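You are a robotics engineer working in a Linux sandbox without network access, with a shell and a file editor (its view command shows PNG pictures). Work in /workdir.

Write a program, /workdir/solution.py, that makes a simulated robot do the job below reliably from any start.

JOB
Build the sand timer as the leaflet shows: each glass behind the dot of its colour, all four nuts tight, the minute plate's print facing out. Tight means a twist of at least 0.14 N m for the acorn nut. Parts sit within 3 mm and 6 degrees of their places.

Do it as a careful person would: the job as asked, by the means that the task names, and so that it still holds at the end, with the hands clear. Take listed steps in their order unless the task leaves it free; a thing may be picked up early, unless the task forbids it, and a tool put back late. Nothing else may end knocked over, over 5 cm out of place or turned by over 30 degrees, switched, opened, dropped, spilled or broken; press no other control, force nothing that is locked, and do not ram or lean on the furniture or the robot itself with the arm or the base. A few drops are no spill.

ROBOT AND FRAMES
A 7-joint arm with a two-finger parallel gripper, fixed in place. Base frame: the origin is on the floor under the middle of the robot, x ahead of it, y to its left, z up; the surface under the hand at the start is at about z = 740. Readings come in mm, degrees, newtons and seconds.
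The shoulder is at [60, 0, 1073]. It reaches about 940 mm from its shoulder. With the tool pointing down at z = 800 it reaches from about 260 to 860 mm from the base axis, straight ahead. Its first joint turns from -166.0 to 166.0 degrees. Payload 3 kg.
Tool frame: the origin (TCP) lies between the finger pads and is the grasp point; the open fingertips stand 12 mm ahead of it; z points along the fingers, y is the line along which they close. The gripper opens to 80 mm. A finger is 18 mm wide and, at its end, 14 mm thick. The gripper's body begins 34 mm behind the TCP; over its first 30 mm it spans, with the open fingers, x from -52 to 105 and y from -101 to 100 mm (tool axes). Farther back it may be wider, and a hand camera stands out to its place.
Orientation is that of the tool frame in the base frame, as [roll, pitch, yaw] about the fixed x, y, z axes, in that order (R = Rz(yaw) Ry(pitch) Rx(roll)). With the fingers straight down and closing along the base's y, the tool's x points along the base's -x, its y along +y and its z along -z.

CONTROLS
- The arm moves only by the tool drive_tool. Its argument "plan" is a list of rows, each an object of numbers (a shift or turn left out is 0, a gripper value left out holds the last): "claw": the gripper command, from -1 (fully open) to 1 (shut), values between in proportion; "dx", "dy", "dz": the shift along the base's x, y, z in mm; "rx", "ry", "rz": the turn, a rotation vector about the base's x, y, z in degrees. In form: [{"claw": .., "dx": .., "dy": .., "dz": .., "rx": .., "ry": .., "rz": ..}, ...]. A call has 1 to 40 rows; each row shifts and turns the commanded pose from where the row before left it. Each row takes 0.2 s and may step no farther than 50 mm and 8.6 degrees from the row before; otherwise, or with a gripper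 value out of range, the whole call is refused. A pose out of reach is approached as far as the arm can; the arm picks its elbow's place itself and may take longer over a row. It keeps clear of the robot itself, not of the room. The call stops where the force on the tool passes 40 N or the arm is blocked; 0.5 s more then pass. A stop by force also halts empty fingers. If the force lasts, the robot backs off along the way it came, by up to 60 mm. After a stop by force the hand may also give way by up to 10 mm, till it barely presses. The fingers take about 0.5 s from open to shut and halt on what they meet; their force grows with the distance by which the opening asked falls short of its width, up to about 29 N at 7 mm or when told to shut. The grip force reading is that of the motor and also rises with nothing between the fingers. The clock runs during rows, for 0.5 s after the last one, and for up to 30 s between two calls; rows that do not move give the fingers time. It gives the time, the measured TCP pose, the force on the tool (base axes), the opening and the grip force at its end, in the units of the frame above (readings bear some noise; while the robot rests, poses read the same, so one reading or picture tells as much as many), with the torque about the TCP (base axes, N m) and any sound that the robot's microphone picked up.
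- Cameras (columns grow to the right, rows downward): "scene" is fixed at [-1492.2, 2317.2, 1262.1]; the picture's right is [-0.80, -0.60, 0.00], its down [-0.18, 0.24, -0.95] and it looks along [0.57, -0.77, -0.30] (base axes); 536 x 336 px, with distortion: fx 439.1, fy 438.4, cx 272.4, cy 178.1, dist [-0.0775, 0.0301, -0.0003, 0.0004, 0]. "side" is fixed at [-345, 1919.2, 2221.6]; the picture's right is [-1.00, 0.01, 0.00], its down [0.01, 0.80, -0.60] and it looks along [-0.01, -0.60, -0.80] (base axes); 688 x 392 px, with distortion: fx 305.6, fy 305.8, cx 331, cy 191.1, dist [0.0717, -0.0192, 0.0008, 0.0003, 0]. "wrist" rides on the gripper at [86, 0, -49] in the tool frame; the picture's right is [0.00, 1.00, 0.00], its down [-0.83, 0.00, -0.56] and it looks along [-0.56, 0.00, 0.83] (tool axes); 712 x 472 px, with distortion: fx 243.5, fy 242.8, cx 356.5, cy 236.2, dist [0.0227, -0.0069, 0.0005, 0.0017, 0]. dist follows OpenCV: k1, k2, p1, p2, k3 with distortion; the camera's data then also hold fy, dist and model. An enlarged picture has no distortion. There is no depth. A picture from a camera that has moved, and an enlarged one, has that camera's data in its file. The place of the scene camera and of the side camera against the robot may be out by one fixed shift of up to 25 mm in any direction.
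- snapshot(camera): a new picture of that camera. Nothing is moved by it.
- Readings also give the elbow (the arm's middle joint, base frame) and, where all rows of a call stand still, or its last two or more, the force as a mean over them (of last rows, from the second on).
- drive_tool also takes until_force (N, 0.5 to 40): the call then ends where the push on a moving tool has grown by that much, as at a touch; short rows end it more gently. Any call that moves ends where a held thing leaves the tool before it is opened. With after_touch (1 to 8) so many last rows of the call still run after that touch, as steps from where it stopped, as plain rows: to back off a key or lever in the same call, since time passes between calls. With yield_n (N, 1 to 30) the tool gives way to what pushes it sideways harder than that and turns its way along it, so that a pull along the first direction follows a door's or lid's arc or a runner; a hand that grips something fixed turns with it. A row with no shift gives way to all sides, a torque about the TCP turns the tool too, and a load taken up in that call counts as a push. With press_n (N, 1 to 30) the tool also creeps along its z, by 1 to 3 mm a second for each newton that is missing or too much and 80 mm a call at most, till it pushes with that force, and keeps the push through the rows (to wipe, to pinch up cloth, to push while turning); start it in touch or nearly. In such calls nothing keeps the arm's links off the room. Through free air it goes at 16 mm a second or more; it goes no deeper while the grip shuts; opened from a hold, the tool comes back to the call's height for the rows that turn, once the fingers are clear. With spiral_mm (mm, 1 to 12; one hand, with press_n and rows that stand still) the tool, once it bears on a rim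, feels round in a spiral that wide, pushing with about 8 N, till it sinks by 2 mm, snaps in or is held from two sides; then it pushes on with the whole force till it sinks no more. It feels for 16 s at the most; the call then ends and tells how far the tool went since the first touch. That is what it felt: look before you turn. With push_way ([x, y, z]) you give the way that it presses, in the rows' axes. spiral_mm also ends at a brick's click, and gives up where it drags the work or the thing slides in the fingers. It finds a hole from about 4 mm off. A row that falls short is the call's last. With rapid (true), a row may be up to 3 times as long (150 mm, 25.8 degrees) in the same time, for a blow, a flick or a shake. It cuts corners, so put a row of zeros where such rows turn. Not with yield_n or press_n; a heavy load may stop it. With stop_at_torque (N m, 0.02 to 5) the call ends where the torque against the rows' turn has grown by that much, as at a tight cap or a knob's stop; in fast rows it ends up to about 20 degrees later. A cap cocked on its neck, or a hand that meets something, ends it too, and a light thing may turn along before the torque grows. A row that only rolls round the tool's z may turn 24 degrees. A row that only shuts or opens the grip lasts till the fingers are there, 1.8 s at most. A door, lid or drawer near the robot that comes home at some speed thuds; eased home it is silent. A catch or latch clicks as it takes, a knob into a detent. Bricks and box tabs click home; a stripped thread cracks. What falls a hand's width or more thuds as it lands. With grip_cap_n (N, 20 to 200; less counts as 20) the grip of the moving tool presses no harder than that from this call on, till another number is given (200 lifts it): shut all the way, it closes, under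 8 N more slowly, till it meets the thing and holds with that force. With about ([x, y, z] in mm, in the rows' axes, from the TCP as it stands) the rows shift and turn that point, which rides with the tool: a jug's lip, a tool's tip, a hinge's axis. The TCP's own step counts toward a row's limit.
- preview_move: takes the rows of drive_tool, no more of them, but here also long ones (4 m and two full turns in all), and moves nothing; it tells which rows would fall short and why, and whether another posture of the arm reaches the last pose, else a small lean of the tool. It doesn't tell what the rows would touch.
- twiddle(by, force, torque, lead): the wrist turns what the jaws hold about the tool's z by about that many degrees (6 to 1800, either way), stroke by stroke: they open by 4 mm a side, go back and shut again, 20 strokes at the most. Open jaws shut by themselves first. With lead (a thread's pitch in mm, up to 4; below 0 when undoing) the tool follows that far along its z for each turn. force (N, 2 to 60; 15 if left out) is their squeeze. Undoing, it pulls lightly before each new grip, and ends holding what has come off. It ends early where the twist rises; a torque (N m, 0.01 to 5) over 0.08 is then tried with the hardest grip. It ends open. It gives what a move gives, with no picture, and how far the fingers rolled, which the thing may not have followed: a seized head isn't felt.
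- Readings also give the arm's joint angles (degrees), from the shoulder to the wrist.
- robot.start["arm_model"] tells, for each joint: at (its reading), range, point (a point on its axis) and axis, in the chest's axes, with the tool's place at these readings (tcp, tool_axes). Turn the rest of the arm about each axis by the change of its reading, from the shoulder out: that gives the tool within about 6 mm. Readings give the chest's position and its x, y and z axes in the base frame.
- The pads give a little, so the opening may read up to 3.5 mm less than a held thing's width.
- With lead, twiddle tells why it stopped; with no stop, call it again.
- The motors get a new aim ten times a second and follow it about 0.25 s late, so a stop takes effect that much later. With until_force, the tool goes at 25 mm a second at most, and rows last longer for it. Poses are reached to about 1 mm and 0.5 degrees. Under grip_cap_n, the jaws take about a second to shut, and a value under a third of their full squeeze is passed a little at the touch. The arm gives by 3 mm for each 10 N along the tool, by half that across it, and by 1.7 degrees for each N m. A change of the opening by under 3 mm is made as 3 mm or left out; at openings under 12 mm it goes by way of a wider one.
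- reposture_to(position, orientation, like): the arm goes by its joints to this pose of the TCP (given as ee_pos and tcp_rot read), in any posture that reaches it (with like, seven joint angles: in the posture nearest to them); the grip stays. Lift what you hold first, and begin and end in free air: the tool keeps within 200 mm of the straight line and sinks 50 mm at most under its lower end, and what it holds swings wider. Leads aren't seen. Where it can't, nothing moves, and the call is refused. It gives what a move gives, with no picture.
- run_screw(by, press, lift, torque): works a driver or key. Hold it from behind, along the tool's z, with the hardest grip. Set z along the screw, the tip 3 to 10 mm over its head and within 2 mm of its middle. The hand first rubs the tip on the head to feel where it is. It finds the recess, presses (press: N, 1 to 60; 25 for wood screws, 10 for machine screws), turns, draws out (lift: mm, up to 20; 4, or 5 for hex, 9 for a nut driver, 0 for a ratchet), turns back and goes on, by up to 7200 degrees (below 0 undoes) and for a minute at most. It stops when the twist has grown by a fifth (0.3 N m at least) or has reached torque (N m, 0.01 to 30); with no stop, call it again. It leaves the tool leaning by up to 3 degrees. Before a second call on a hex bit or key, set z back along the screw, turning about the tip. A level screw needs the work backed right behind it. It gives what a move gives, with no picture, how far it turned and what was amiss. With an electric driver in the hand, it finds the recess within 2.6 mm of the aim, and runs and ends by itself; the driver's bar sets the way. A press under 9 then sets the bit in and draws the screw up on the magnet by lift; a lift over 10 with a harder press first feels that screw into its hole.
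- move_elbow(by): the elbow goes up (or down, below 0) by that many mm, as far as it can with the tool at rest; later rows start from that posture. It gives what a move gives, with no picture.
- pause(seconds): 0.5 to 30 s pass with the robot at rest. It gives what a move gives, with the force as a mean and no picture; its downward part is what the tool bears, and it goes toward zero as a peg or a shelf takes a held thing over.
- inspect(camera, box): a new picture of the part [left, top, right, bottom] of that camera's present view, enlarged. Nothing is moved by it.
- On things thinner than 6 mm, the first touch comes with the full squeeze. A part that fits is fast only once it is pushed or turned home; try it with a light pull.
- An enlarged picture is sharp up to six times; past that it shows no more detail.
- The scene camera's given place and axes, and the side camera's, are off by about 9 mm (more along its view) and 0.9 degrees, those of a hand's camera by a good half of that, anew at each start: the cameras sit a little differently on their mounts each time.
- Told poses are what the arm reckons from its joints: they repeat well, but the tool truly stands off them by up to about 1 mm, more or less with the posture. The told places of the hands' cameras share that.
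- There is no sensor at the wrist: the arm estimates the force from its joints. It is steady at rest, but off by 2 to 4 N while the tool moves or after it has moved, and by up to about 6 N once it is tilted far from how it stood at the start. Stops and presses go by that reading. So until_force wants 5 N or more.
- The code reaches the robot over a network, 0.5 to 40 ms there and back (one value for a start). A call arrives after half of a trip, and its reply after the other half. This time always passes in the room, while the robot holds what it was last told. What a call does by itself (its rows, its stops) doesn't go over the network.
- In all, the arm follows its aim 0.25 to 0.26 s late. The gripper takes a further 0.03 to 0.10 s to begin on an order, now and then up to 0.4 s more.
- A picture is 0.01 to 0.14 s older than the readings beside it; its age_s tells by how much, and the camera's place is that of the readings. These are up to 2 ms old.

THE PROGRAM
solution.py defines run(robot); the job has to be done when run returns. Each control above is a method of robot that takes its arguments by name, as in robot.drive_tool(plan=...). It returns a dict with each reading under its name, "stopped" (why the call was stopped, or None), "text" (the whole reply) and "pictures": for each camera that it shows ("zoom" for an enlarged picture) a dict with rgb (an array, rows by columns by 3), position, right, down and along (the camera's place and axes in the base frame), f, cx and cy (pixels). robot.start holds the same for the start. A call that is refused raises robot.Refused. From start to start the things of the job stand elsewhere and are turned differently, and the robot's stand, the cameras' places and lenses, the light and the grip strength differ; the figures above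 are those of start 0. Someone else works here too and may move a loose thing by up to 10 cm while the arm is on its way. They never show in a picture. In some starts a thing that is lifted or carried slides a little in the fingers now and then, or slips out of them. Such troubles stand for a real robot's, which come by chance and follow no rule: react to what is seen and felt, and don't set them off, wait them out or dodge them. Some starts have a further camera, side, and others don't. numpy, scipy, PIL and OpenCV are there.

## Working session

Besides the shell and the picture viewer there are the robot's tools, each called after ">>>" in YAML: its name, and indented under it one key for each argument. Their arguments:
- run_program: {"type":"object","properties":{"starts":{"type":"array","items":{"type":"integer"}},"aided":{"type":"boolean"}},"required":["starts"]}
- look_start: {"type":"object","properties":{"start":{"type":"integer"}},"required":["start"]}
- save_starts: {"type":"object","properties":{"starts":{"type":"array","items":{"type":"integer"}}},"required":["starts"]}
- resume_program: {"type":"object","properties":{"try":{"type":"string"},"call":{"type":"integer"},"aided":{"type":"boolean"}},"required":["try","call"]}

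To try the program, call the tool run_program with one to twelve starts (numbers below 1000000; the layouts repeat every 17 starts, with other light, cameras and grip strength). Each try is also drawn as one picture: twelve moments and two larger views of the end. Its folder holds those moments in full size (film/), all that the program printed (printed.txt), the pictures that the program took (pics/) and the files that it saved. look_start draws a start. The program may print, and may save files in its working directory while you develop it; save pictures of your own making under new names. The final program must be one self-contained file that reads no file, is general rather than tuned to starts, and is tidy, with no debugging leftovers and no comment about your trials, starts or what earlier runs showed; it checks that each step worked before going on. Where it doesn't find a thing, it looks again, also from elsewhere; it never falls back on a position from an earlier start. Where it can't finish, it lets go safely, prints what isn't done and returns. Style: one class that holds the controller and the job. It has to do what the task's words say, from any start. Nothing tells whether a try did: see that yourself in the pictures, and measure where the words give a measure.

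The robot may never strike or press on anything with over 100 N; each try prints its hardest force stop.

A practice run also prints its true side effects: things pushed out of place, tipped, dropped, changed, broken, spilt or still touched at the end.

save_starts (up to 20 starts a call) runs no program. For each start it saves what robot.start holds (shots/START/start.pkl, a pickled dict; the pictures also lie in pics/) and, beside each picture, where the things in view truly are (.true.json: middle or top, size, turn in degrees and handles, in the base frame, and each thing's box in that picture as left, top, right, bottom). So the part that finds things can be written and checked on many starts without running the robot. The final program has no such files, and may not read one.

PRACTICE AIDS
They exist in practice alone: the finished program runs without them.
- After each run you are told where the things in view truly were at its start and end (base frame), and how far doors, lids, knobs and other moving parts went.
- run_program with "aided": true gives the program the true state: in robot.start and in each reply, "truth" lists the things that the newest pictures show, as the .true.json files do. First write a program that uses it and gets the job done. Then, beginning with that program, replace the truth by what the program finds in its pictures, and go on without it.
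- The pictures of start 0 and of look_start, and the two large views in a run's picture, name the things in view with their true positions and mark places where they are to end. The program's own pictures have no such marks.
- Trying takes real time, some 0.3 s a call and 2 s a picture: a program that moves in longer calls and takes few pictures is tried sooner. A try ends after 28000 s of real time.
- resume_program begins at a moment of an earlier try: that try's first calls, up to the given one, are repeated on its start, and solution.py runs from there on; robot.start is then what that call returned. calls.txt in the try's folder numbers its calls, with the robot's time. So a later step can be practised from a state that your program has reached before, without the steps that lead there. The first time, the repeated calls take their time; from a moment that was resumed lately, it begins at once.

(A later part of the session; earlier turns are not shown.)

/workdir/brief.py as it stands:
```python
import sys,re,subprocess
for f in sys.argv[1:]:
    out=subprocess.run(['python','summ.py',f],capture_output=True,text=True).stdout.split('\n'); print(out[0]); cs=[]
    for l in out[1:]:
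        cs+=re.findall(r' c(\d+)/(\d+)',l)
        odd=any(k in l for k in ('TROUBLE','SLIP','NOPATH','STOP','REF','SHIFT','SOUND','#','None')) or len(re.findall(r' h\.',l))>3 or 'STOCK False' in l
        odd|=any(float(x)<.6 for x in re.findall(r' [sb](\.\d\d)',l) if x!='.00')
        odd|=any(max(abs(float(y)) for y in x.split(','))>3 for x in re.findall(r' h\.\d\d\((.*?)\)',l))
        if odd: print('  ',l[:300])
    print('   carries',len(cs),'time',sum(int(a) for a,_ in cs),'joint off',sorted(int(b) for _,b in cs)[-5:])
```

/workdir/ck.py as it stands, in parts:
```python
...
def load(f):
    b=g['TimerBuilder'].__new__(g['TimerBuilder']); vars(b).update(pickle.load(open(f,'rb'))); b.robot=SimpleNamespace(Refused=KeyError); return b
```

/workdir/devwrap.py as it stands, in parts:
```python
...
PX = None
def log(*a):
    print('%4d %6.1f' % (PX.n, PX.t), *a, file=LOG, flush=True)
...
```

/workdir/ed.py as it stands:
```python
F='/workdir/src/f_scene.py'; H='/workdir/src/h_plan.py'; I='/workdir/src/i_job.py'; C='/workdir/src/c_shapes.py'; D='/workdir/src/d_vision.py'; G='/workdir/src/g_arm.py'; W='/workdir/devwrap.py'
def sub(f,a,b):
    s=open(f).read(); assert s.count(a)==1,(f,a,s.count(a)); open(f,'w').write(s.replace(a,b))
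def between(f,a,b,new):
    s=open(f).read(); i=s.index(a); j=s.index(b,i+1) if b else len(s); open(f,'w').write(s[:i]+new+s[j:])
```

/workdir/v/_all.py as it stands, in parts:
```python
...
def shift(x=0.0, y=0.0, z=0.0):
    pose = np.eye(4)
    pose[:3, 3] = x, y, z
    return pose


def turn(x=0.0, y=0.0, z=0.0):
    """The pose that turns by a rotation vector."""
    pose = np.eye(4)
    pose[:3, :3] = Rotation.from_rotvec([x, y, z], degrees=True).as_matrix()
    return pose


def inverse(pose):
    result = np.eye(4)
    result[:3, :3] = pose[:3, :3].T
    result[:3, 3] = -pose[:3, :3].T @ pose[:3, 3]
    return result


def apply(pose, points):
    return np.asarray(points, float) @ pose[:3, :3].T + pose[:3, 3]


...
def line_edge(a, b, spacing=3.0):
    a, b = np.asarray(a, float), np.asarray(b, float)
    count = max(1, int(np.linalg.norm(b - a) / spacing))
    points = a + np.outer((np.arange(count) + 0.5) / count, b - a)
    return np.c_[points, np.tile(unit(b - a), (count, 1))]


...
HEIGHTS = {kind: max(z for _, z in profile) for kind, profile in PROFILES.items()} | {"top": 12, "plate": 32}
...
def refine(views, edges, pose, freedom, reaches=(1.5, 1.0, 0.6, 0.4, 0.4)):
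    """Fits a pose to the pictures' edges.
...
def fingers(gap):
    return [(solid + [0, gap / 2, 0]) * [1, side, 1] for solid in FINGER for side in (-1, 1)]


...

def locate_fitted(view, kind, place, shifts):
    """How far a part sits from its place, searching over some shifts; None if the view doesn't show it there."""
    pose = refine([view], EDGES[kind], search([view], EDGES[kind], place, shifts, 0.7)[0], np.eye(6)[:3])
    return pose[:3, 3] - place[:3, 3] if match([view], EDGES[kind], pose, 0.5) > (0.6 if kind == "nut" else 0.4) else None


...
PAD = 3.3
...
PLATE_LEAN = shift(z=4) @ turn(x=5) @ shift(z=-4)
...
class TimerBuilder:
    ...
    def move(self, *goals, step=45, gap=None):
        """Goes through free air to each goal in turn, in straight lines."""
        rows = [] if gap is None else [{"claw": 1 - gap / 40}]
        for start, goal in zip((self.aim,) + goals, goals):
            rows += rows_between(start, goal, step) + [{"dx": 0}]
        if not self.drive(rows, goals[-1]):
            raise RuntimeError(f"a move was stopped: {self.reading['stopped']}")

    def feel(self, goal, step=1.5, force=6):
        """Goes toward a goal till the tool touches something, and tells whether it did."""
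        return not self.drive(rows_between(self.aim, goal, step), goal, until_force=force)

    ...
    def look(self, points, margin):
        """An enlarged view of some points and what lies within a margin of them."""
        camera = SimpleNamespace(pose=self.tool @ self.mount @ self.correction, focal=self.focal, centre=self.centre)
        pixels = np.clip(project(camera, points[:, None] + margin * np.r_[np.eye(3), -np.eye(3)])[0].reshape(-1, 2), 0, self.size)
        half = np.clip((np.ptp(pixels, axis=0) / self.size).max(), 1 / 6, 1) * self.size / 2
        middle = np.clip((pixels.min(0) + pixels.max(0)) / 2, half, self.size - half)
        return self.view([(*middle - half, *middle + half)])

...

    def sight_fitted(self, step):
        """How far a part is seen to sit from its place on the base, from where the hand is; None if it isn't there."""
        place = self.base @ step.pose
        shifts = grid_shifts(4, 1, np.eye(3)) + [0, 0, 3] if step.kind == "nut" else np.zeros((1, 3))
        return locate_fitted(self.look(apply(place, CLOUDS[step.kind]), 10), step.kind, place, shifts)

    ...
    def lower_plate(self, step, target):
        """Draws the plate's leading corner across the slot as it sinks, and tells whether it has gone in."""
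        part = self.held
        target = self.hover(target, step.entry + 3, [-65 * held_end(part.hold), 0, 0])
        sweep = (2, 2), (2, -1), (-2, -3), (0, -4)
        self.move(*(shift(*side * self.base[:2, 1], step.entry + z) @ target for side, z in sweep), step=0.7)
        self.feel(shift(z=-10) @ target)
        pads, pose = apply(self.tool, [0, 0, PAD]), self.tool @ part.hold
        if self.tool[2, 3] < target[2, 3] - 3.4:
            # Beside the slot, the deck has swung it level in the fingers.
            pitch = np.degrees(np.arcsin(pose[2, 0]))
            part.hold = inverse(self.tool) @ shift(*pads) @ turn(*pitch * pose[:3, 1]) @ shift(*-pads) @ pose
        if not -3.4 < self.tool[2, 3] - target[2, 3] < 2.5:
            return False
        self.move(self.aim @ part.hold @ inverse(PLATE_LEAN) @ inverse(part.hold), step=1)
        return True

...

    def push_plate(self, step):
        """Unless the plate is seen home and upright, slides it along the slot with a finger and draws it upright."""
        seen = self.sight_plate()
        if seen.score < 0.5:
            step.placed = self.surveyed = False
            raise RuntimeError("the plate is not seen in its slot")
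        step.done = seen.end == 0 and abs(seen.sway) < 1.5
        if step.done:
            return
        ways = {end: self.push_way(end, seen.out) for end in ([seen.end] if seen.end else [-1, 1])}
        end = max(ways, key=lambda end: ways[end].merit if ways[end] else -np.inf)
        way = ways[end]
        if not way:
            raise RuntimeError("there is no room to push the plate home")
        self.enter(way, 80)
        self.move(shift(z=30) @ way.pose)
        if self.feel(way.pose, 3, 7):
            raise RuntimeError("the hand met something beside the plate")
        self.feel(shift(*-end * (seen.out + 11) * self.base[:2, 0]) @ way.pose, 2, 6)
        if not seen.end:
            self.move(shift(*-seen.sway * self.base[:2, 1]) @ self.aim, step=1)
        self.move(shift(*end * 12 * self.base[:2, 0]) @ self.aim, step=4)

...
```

```bash
cd /workdir; python - <<'E'
from ed import *
between(I,'''        sweep = (2, 2), (2, -1)''','''        self.move(self.aim @ part.hold @ inverse(PLATE_LEAN)''','''        rise = self.sight_edge()
        sweep = (2, 2), (2, -1), (-2, -3), (0, -4)
        self.move(*(shift(*side * self.base[:2, 1], step.entry + z) @ target for side, z in sweep), step=0.7)
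        self.feel(shift(z=-10) @ target)
        if self.sight_edge() > rise + 3.3:
            # Beside the slot, the deck has swung it level in the fingers.
            pads, pose = apply(self.tool, [0, 0, PAD]), self.tool @ part.hold
            pitch = np.degrees(np.arcsin(pose[2, 0]))
            part.hold = inverse(self.tool) @ shift(*pads) @ turn(*pitch * pose[:3, 1]) @ shift(*-pads) @ pose
            return False
        if not -6 < self.tool[2, 3] - target[2, 3] < 2.5:
            return False
''')
sub(I,'''    def sight_fitted(self''','''    def sight_edge(self):
        """How far the held plate's upper edge seems to have risen at its middle."""
        pose = self.tool @ self.held.hold
        return edge_rise(self.look(apply(pose, [[0, 0, HEIGHTS["plate"]]]), 8), pose)

    def sight_fitted(self''')
sub(F,'''def locate_fitted(''','''def edge_rise(view, pose):
    """How much higher than at a pose the plate's upper edge seems, by the width that it shows from above."""
    def edges(eye):
        return np.vstack([line_edge([-20, y, 32], [20, y, 32], 0.4) for y in (-1.5, 1.5)])

    across, up = pose[:3, 1:3].T
    fit = refine([view], edges, pose, [[*across, 0, 0, 0], [*10 * up, 0, 0, 0], [0, 0, 0, *up]], (1, 0.6, 0.4, 0.3, 0.3))
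    return (fit - pose)[:3, 3] @ up


def locate_fitted(''')
sub(W,'''    def push_plate(s''','''    def sight_edge(s):
        r = super().sight_edge(); log('  edge rise %.2f' % r); cv2.imwrite('o%04d_edge.jpg' % PX.n, s._v.rgb[..., ::-1]); return r
    def push_plate(s''')
E
python brief.py runs/027_start1{71,73,78,79,80,82,83,84,85} | grep -v "no longer\|nut t0" | cut -c1-230;  awk '$1>=660 && $1<=680' runs/027_start177/log.txt | grep -v "drive_tool" | cut -c1-150
```

```text
== runs/027_start171
   497 TROUBLE the nut has slipped out of the fingers g0.0 b.90
   664 nut_ t50 0. m-9 s.87 s.85 g21.1 |DOWN h.88(-1.9,0.4,0.8,4.0) c13/14 F-3.8
   carries 29 time 172 joint off [20, 23, 25, 33, 36]
== runs/027_start173
   carries 24 time 132 joint off [22, 30, 40, 54, 127]
== runs/027_start178
   259 TROUBLE the cap is not where it was g0.0 b.95
   carries 42 time 237 joint off [26, 29, 30, 31, 33]
== runs/027_start179
   carries 47 time 263 joint off [21, 23, 28, 28, 35]
== runs/027_start180
   502 nut_ t50 0. m-9 s.85 s.84 g21.4 |DOWN h.87(-1.9,-0.2,1.1,4.0) c8/41 F-3.8
   carries 25 time 141 joint off [25, 35, 39, 41, 47]
== runs/027_start182
   215 TROUBLE the cap is not where it was g0.0 b.96
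   549 nut_ t50 0. m-9 s.84 s.83 g21.3 |DOWN h.88(-2.2,0.1,0.9,4.1) c14/49 F-3.9
   654 SHIFT TIMER [-30.   0.] b.92 g49.6 b.93
   carries 23 time 130 joint off [23, 27, 33, 36, 49]
== runs/027_start183
   carries 23 time 135 joint off [22, 30, 32, 32, 40]
== runs/027_start184
   182 glass t0 0. m-3 s.90 s.86 g19.1 |IN c5/2 b.95 h.87(-0.0,-0.6,-0.5,0.0) b.85 h.84(-0.2,0.4,3.1,-0.0) F-5.2 b.86 check 0.80 [-0.9 -0.5  0.6]
   479 nut_ t0 0. m-17 s.67 s.89 g21.1 |DOWN h.90(-0.3,0.5,-0.1,0.1) NOPATH REF c14/0 F-4.6
   586 SHIFT TIMER [-48.   0.] b.87 g49.5 b.86
   carries 21 time 123 joint off [18, 19, 20, 22, 39]
== runs/027_start185
   91 TROUBLE the seat is not where it was g0.0 b.97
   708 SHIFT TIMER [-60.6 -35. ] b.84 g49.5 b.88
   719 plate t34.8 -5  m-14 s.00 s.93 g2.0 |IN c4/3 b.95 h.93(0.0,0.1,0.0,0.0) b.87 h.92(0.0,-0.2,0.0,0.0) F-4.7 b.92 h.97(0.0,-0.0,0.0,-0.0) F-6.3 b.95 h.98(0.0,0.1,0.0,0.0) F-11.2
   carries 28 time 162 joint off [15, 17, 20, 22, 23]
 660 1262.2   check 0.94 [-1.1 -0.9 -0.6]
 660 1262.2 -- cpu 2.7
 661 1264.4 TAKE nut yellow [734.4  54.7 750.9] LYING tilt [25.  0.] merit -4
 664 1270.9   sight nut match 0.83 d [ 0.   0.3  0.  -0.  -0.  -1.6] 
 666 1273.1   sight nut match 0.85 d [-0.   0.1  0.   0.   0.   0.4] 
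 668 1276.2   feel False short by [-0.3  0.2  0.3] [-0.3  0.1 -0.2] F [2.3, -0.2, -1.1]
 669 1277.1   grip 0 -> 27.4 43.7
 670 1278.2 -- cpu 2.6
 670 1278.2 SET DOWN nut
 671 1278.2   held nut match 0.77 -> 0.93 d [ -6.5   0.1   4.5  -0.  -12.    0.1] free 0.93 [-0.1  0.   0.1] 
 671 1278.2   path [50, 50, 50, 50, 95, 155, 185, 185, 185, 185, 170, 155, 80, 50, 50, 50, 50, 50, 50, 50, 50, 25] cpu 0.3
 673 1285.6   carried in 7.4 joints off [-14.3   1.5  18.   -1.3 -13.1   5.5   6.5] err [-0.6  0.3  0.1 -0.1  0.   0.2]
 674 1287.1   feel False short by [-0.9  0.4  0.8] [-0.   0.1  0.2] F [-0.9, -0.9, -1.9]
 675 1288.8   feel False short by [-1.4  0.3 -0.2] [-0.   0.1  0.2] F [1.3, 0.4, -1.0]
 676 1289.7   grip 35.4 -> 35.5 0.0
 677 1290.8   at [476.4 460.4 747.1] False
 677 1290.8 -- cpu 1.0
 678 1293.2 TROUBLE there is no way to fit a nut
 678 1293.2 -- cpu 59.6
 679 1324.1   grip 0 -> 0.0 30.6
```

```bash
cd /workdir; for r in runs/027_*; do echo -n "${r:14}: "; awk '/INSTALL nut/{on=1; s=""} on&&/twiddle/{z=$0; sub(/.*rolled: /,"",z); sub(/\..*/,"",z); s=s z (($0~/torque asked/)?"T":($0~/\[.fingers/ && $0!~/gap [0-9.]+  \[/)?"?":"") " "} on&&/check/{z=$0; sub(/.*\[/,"",z); sub(/\].*/,"",z); n=split(z,a," "); s=s "(" a[3] ") "} /-- cpu/{if(on&&s!="")printf "%s| ",s; on=0} END{print ""}' $r/log.txt; done | cut -c1-330
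```

```text
171: 360 (4.2) 900 (1.) 731T (-0.2) 102T (-0.9) (-0.7) | 360 (4.3) 1080 (1.3) 544T (0.) 204T (-0.6) (-0.7) | 360 (3.3) 1080 (1.1) 544T (-0.9) 81T (-1.2) (-0.3) | 360 (3.4) 1070 (1.9) 597T (-0.9) 94T (0.1) (-0.9) | 
173: 360 (4.1) 1230 (1.) 463T (-0.5) 0T (-0.6) (-0.5) | 360 (3.6) 910 (2.2) 687T (0.1) 1T (0.1) (-0.1) | 360 (5.2) 1050 (1.1) 597T (0.3) 0T (0.1) (0.8) | 360 (4.1) 1050 (1.3) 585T (-0.7) 169T (0.) (-0.8) | 
176: 360 (4.2) 1080 (0.8) 544T (-1.) 2T (-0.9) (-0.5) | 360 (4.1) 1230 (0.3) 417T (0.3) 64T (0.) (-0.1) | 360 (4.1) 1080 (1.) 544T (-0.9) 342T (-1.) (-0.9) | 360 (4.) 1080 (1.3) 544T (-0.4) 0T (-0.6) (-0.5) | 
177: 360 (3.9) 1080 (0.9) 597T (0.3) 180T (0.2) (-0.1) | 360 (3.4) 1040 (0.3) 584T (-0.9) 2T (-0.8) (-0.3) | 360 (3.2) 910 (1.1) 687T (0.1) 1T (-0.8) (-0.6) | 360 (4.3) 1080 (1.2) 544T (-0.6) 0T (-0.7) (-0.2) | 
178: 360 (4.3) 1080 (1.2) 544T (-1.) 524T (-0.9) (-0.9) | 360 (3.3) 1080 (1.2) 544T (-1.) 720 (-1.) 1T (-1.2) (-0.8) | 
179: 360 (5.) 1080 (2.) 545T (-0.1) 2T (0.8) (-0.8) | 360 (4.3) 1070 (1.1) 544T (0.) 1T (0.) (-0.6) | 360 (4.1) 1080 (1.3) 590T (0.2) 184T (-0.7) (-0.6) | 360 (4.3) 1080 (1.) 721 (-0.1) 63T (-0.6) 82T (0.1) (-0.2) | 
180: 360 (3.1) 1080 (1.1) 551T (-0.5) 91T (-0.9) (-0.5) | 360 (4.2) 1070 (1.) 597T (-0.6) 64T (0.2) (-0.6) | 360 (4.1) 1080 (1.2) 544T (0.1) 2T (-0.6) (0.7) | 360 (4.1) 1080 (2.2) 559T (0.3) 1T (0.4) (0.4) | 
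181: 360 (4.) 1220 (0.4) 461T (-0.9) 0T (-0.7) (-0.9) | 360 (4.3) 1220 (1.2) 551T (-0.9) 1T (-0.7) (-0.8) | 360 (4.2) 1090 (0.1) 597T (-0.8) 138T (-1.) (0.7) | 360 (3.4) 1090 (1.2) 544T (-0.7) 2T (-0.9) (-0.2) | 
182: 360 (4.3) 1050 (1.1) 591T (-1.) 92T (0.2) (-0.6) | 360 (3.9) 1080 (1.) 544T (0.) 614T (0.3) (-0.6) | 360 (4.) 1080 (1.) 544T (0.2) 344T (-0.3) (-0.6) | 360 (5.1) 1080 (1.4) 544T (0.1) 253T (-0.7) (0.3) | 
183: 360 (4.1) 1230 (1.3) 417T (-0.7) 241T (-0.9) (0.5) | 360 (4.4) 1080 (1.5) 761T (0.2) 1T (0.2) (-0.9) | 360 (5.1) 1250 (1.2) 364T (0.9) 63T (0.4) (0.2) | 360 (4.2) 1080 (1.) 544T (-0.8) 314T (-0.8) (-0.) | 
184: 360 (4.4) 1230 (1.1) 410T (-1.) 413T (-0.6) (-1.) | 360 (5.) 1050 (1.2) 616T (-0.5) 108T (-0.6) (-0.6) | 360 (5.2) 1040 (1.2) 683T (0.) 144T (0.2) (0.1) | 360 (4.3) 1080 (1.) 545T (-0.1) 96T (-0.8) (-0.4) | 
185: 360 (4.) 1070 (0.2) 544T (-1.) 53T (-1.) (-0.) | 360 (3.1) 1070 (1.1) 643T (-1.1) 1T (-1.2) (-0.8) | 360 (3.) 1050 (0.3) 668T (-0.6) 135T (0.) (-0.8) | 360 (3.3) 1080 (0.2) 534T (-0.9) 2T (-0.8) (-0.) | 
```

```bash
cd /workdir; grep "twiddle\|check" runs/027_start178/log.txt | tail -19 | cut -c1-190; grep -l "tight\|twist" shots/0/*.json shots/0/pics/*.json start0/pics/*.json 2>/dev/null; python - <<'E'
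import json,glob
f=glob.glob('/workdir/shots/*/pics/*wrist*.true.json')+glob.glob('/workdir/shots/*/*.true.json')
for x in f:
    d=json.load(open(x)); d=d if isinstance(d,list) else d.get('things',d)
    n=[t for t in d if 'nut' in str(t)]
    if n: print(x,n[0]); break
E
```

```text
 546  867.8   check 0.85 [-0.  -2.1 -0.9]
 550  870.6   check 0.92 [ 0.6 -0.  -0.9]
 637 1002.1    twiddle pos [601.1, -80.5, 889.6] F [2.9, 0.6, 0.2] gap 32.8  ['fingers rolled: 360.0']
 638 1002.1   check 0.88 [-1.3 -0.6  3.3]
 640 1071.2    twiddle pos [600.2, -80.5, 884.8] F [0.1, 0.7, 0.6] gap 32.8  ['fingers rolled: 1080.0']
 641 1071.2   check 0.86 [0.2 0.7 1.2]
 643 1123.7    twiddle pos [599.4, -80.5, 883.1] F [-0.4, -0.6, 0.7] gap 32.8 the twist at the wrist rose to the torque asked for ['fingers rolled: 544.0']
 644 1123.7   check 0.91 [ 0.9  0.7 -1. ]
 646 1185.0    twiddle pos [596.4, -82.5, 884.8] F [0.4, -0.4, -0.4] gap 32.8  ['fingers rolled: 720.0']
 647 1185.0   check 0.88 [-3.2 -2.2 -1. ]
 649 1197.0    twiddle pos [596.9, -82.9, 884.4] F [1.4, -0.6, 0.3] gap 32.8 the twist at the wrist rose to the torque asked for ['fingers rolled: 1.0']
 650 1197.0   check 0.89 [-0.  -0.3 -1.2]
 655 1200.7   check 0.90 [ 0.9  0.1 -0.8]
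 660 1205.7   check 0.89 [ 0.4  0.1 -0.4]
 663 1250.8    twiddle pos [596.0, -82.9, 884.1] F [-0.9, -0.4, 0.9] gap 33.9 the twist at the wrist rose to the torque asked for ['fingers rolled: 225.0']
 664 1250.8   check 0.87 [ 0.7  0.9 -0.9]
 666 1267.2    twiddle pos [595.4, -83.0, 885.2] F [1.9, 1.3, 0.3] gap 32.8 the twist at the wrist rose to the torque asked for ['fingers rolled: 89.0']
 667 1267.2   check 0.84 [-0.4 -0.7 -0.8]
 671 1269.4   check 0.90 [ 0.9  0.1 -0.7]
/workdir/shots/3/pics/000_wrist.true.json {'name': 'minute plate', 'centre': [759.0, 82.0, 761.0], 'size': [130.0, 3.0, 32.0], 'yaw': -103.0, 'tilt': 0, 'foot_top_z': [745.0, 777.0], 'box': [221, 326, 282, 347]}
```

```bash
cd /workdir; ls; wc -l src/*; cat mk.sh; cat devwrap.py
```

```text
__pycache__
brief.py
ck.py
dev.py
devwrap.py
ed.py
exp10.py
exp11.py
exp12.py
exp13.py
exp14.py
exp15.py
exp16.py
exp8.py
exp9.py
exp_common.py
lib0.py
m2.py
m3.py
m4.py
m5.py
m6.py
m7.py
m8.py
meas.py
mk.sh
mont.py
pics
runs
shots
solution.py
src
src_v1
src_v2
src_v3
src_v4
start0
summ.py
sv.py
sv2.py
t1.py
t10.py
t11.py
t12.py
t13.py
t14.py
t15.py
t16.py
t17.py
t18.py
t19.py
t2.py
t20.py
t21.py
t22.py
t23.py
t24.py
t25.py
t26.py
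t27.py
t28.py
t29.py
t3.py
t30.py
t31.py
t32.py
t33.py
t4.py
t5.py
t6.py
t7.py
t8.py
t9.py
v
   13 src/a_head.py
   68 src/b_geom.py
  162 src/c_shapes.py
  169 src/d_vision.py
   30 src/e_hand.py
  440 src/f_scene.py
   68 src/g_arm.py
  262 src/h_plan.py
  715 src/i_job.py
 1927 total
#!/bin/bash
# usage: mk.sh "dict(...)" [experiment file]   |  mk.sh final
cd /workdir
if [ "$1" = final ]; then cat src/*.py > solution.py; else { cat src/*.py; echo; echo "OPT = ${1:-dict()}"; cat devwrap.py; [ -n "$2" ] && cat $2; } > solution.py; fi
python -m py_compile solution.py && wc -l solution.py


# ================= development wrapper =================
import pickle, time, traceback, os, sys
np.set_printoptions(legacy='1.25', suppress=True, precision=1, linewidth=200)
LOG = open('log.txt', 'w')
class Proxy:
    def __init__(s, robot, n):
        s._r = robot; s.n = n; s.start = robot.start; s.Refused = robot.Refused; s.t = robot.start['time']; s.truth = robot.start.get('truth')
    def __getattr__(s, name):
        f = getattr(s._r, name)
        def g(**kw):
            try: r = f(**kw)
            except s.Refused as e:
                log('REFUSED', name, str(e)[:200]); raise
            s.n += 1; s.t = r.get('time', s.t); s.truth = r.get('truth', s.truth)
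            if name != 'inspect' and (r.get('stopped') or name == 'twiddle' or 'sound' in r['text']):
                log('  ', name, 'pos', r['ee_pos'], 'F', r['ft_force'], 'gap', r['finger_gap'], (r['stopped'] or '')[:70], [x[:90] for x in r['text'].split('\n') if 'sound' in x or 'roll' in x])
            return r
        return g
PX = None
def log(*a):
    print('%4d %6.1f' % (PX.n, PX.t), *a, file=LOG, flush=True)
def draw(view, items, name):
    s = 500 / view.rgb.shape[1]
    im = cv2.resize(view.rgb[..., ::-1].copy(), None, fx=s, fy=s, interpolation=cv2.INTER_AREA)
    for edges, pose, col in items:
        for p in outline(view, edges, pose)[1]:
            cv2.circle(im, tuple(np.round(((p + .5) * s - .5) * 16).astype(int)), 8, col, -1, cv2.LINE_AA, 4)
    cv2.imwrite('o%04d_%s.jpg' % (PX.n, name), im, [cv2.IMWRITE_JPEG_QUALITY, 88])
def tiltof(T): return np.degrees(np.arcsin(np.clip([T[2, 0], T[2, 1]], -1, 1)))
def near_truth(kind, P):
    key = {'base': 'base', 'top': 'top'}.get(kind, kind)
    c = [t for t in (PX.truth or []) if key in t['name'] and 'centre' in t]
    if not c: return ''
    t = min(c, key=lambda t: np.linalg.norm(np.array(t['centre']) - P))
    return 'TRUE-est %s yaw %s tilt %s' % (np.array(t['centre']) - P, t.get('yaw'), t.get('tilt'))
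class Dev(TimerBuilder):
    def look(s, *a, **k):
        s._v = v = super().look(*a, **k)
        if OPT.get('save'): pickle.dump(dict(view=v, tool=s.tool, gap=s.gap, base=s.base, held=s.held, steps=s.steps), open('v%04d.pkl' % PX.n, 'wb'))
        return v
    def fit_base(s, views, guess, reach):
        pose, score = super().fit_base(views, guess, reach)
        log('  base', 'score %.2f' % score, 'd', difference(guess, pose)[[0, 1, 2, 5]], near_truth('base', apply(pose, [0, -12, 68.5])))
        if views: draw(views[0], [(timer_edges([x for x in s.steps if x.placed]), pose, (0, 255, 255))], 'base')
        return pose, score
    def sight_rod(s, step):
        b0 = s.base; super().sight_rod(step); rod = s.base @ shift(*step.pose[:2, 3])
        log('  rod %.2f' % match([s._v], tip_edges, rod, .2), 'd', (s.base - b0)[:3, 3], near_truth('base', apply(s.base, [0, -12, 68.5])))
        draw(s._v, [(tip_edges, rod, (255, 0, 0))], 'rod')
    def sight(s, part, reach):
        p0 = part.pose
        try: return super().sight(part, reach)
        finally:
            log('  sight', part.kind, 'match %.2f' % match([s._v], EDGES[part.kind], part.pose, 0.5), 'd', difference(p0, part.pose), near_truth(part.kind, middle_of(part)))
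            draw(s._v, [(EDGES[part.kind], part.pose, (0, 255, 255))], 'sight_' + part.kind)
    def sight_held(s):
        h0 = s.held.hold; super().sight_held(); e = EDGES[s.held.kind]
        free = refine([s._v], e, s.tool @ s.held.hold, np.c_[s.tool[:3, :3].T, np.zeros((3, 3))])
        log('  held', s.held.kind, 'match %.2f -> %.2f' % (match([s._v], e, s.tool @ h0, 0.5), match([s._v], e, s.tool @ s.held.hold, 0.5)), 'd', difference(h0, s.held.hold),
            'free %.2f' % match([s._v], e, free, 0.5), difference(s.held.hold, inverse(s.tool) @ free)[:3], near_truth(s.held.kind, apply(s.tool @ s.held.hold, [0, 0, HEIGHTS[s.held.kind] / 2])))
        draw(s._v, [(e, s.tool @ s.held.hold, (0, 255, 255))], 'held_' + s.held.kind)
    def sight_fitted(s, step):
        r = super().sight_fitted(step); e = EDGES[step.kind]; place = s.base @ step.pose
        pose = place if r is None else shift(*r) @ place
        log('  check %.2f' % match([s._v], e, pose, 0.5), r); draw(s._v, [(e, pose, (0, 255, 255))], 'fitted_' + step.kind); return r
    def sight_plate(s):
        r = super().sight_plate(); log('  check plate %.2f' % r.score, r.end, r.out, 'sway %.1f' % r.sway, near_truth('plate', apply(s.base, [0, SLOT_Y, 30])))
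        draw(s._v, [(plate_edges, s.base @ (plate_in_slot(r.end, r.out) if r.end else shift(0, SLOT_Y, 14)), (0, 255, 255))], 'slot'); return r
    def sight_edge(s):
        r = super().sight_edge(); log('  edge rise %.2f' % r); cv2.imwrite('o%04d_edge.jpg' % PX.n, s._v.rgb[..., ::-1]); return r
    def push_plate(s, step):
        log('PUSH'); super().push_plate(step)
    def move(s, *a, **k):
        super().move(*a, **k)
        if k.get('step', 45) <= 4: log('  pre-err', difference(s.tool, s.aim), 'F', s.reading['ft_force'])
    def carry(s, way, goal):
        g = globals(); real = g['low_path']; t = time.process_time(); t0 = PX.t
        def spy(*a):
            p = real(*a); log('  path', None if p is None else np.round(lowest(a[1], np.array(p), [a[-1]])).astype(int).tolist(), 'cpu %.1f' % (time.process_time() - t)); return p
        g['low_path'] = spy
        try: super().carry(way, goal)
        finally: g['low_path'] = real
        log('  carried in %.1f' % (PX.t - t0), 'joints off', np.array(s.reading['joint angles']) - postures(s.arm, [goal])[0][0], 'err', difference(s.tool, goal))
    def grip(s, gap):
        super().grip(gap); log('  grip', gap, '->', s.gap, s.reading['grasp_force'])
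    def feel(s, goal, *a, **k):
        r = super().feel(goal, *a, **k); log('  feel', r, 'short by', difference(s.tool, goal)[:3], difference(s.tool, goal)[3:], 'F', s.reading['ft_force']); return r
    def take(s, way):
        log('TAKE', way.part.kind, way.part.colour, middle_of(way.part), 'upright' if is_upright(way.part) else 'LYING', 'tilt', tiltof(way.pose), 'merit %.0f' % way.merit)
        super().take(way)
    def install(s, way):
        log('INSTALL', s.held.kind, 'at', (inverse(s.base) @ way.pose @ s.held.hold)[:3, 3], 'tilt', tiltof(way.pose), 'merit %.0f' % way.merit); super().install(way)
    def set_down(s):
        log('SET DOWN', s.held.kind); super().set_down(); log('  at', middle_of(s.loose[-1]), is_upright(s.loose[-1]))
    def shift_timer(s, goal):
        log('SHIFT TIMER', (goal - s.base)[:2, 3]); super().shift_timer(goal)
    def screw(s, *a):
        if OPT.get('noscrew'): s.grip(32); return s.move(shift(z=30) @ s.aim)
        return super().screw(*a)
    def take_stock(s, views):
        r = super().take_stock(views)
        log('STOCK', r, 'base', s.base[:3, 3], '%.1f' % heading(s.base[:3, 0]), 'corr', difference(np.eye(4), s.correction), 'leaflet', s.leaflet is not None)
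        for p in s.loose: log('     ', p.kind, p.colour, middle_of(p), '%.2f' % p.score, '' if is_upright(p) else 'LYING')
        return r
    def advance(s):
        pickle.dump({k: v for k, v in vars(s).items() if k not in ('robot', '_v', 'reading') and not callable(v)}, open('ck%04d.pkl' % PX.n, 'wb'))
        if OPT.get('until') and s.due()[0].kind == OPT['until']: raise SystemExit
        t = time.process_time()
        try: super().advance()
        except (RuntimeError, s.robot.Refused) as e:
            log('TROUBLE', e); s._tr = getattr(s, '_tr', 0) + 1
            if s._tr >= OPT.get('troubles', 99): print('Trouble:', e); raise SystemExit
            raise
        finally: log('-- cpu %.1f' % (time.process_time() - t))
def run(robot):
    global PX
    ck = OPT.get('resume')
    PX = Proxy(robot, int(ck[-8:-4]) if ck else 0)
    if ck:
        b = Dev.__new__(Dev); vars(b).update(pickle.load(open(ck, 'rb'))); b.robot = PX; b._tr = 0
        b.reading = robot.start
        if 'ee_pos' in robot.start: b.read(robot.start)
    else: b = Dev(PX)
    t0 = time.time()
    try:
        if 'experiment' in globals(): experiment(b)
        else: b.run()
    except SystemExit: pass
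    except Exception: print(traceback.format_exc()[-900:]); log(traceback.format_exc())
    print('done %d/%d sim %.0f real %.0f cpu %.0f' % (sum(x.done for x in b.steps), len(b.steps), PX.t, time.time() - t0, time.process_time()))
```

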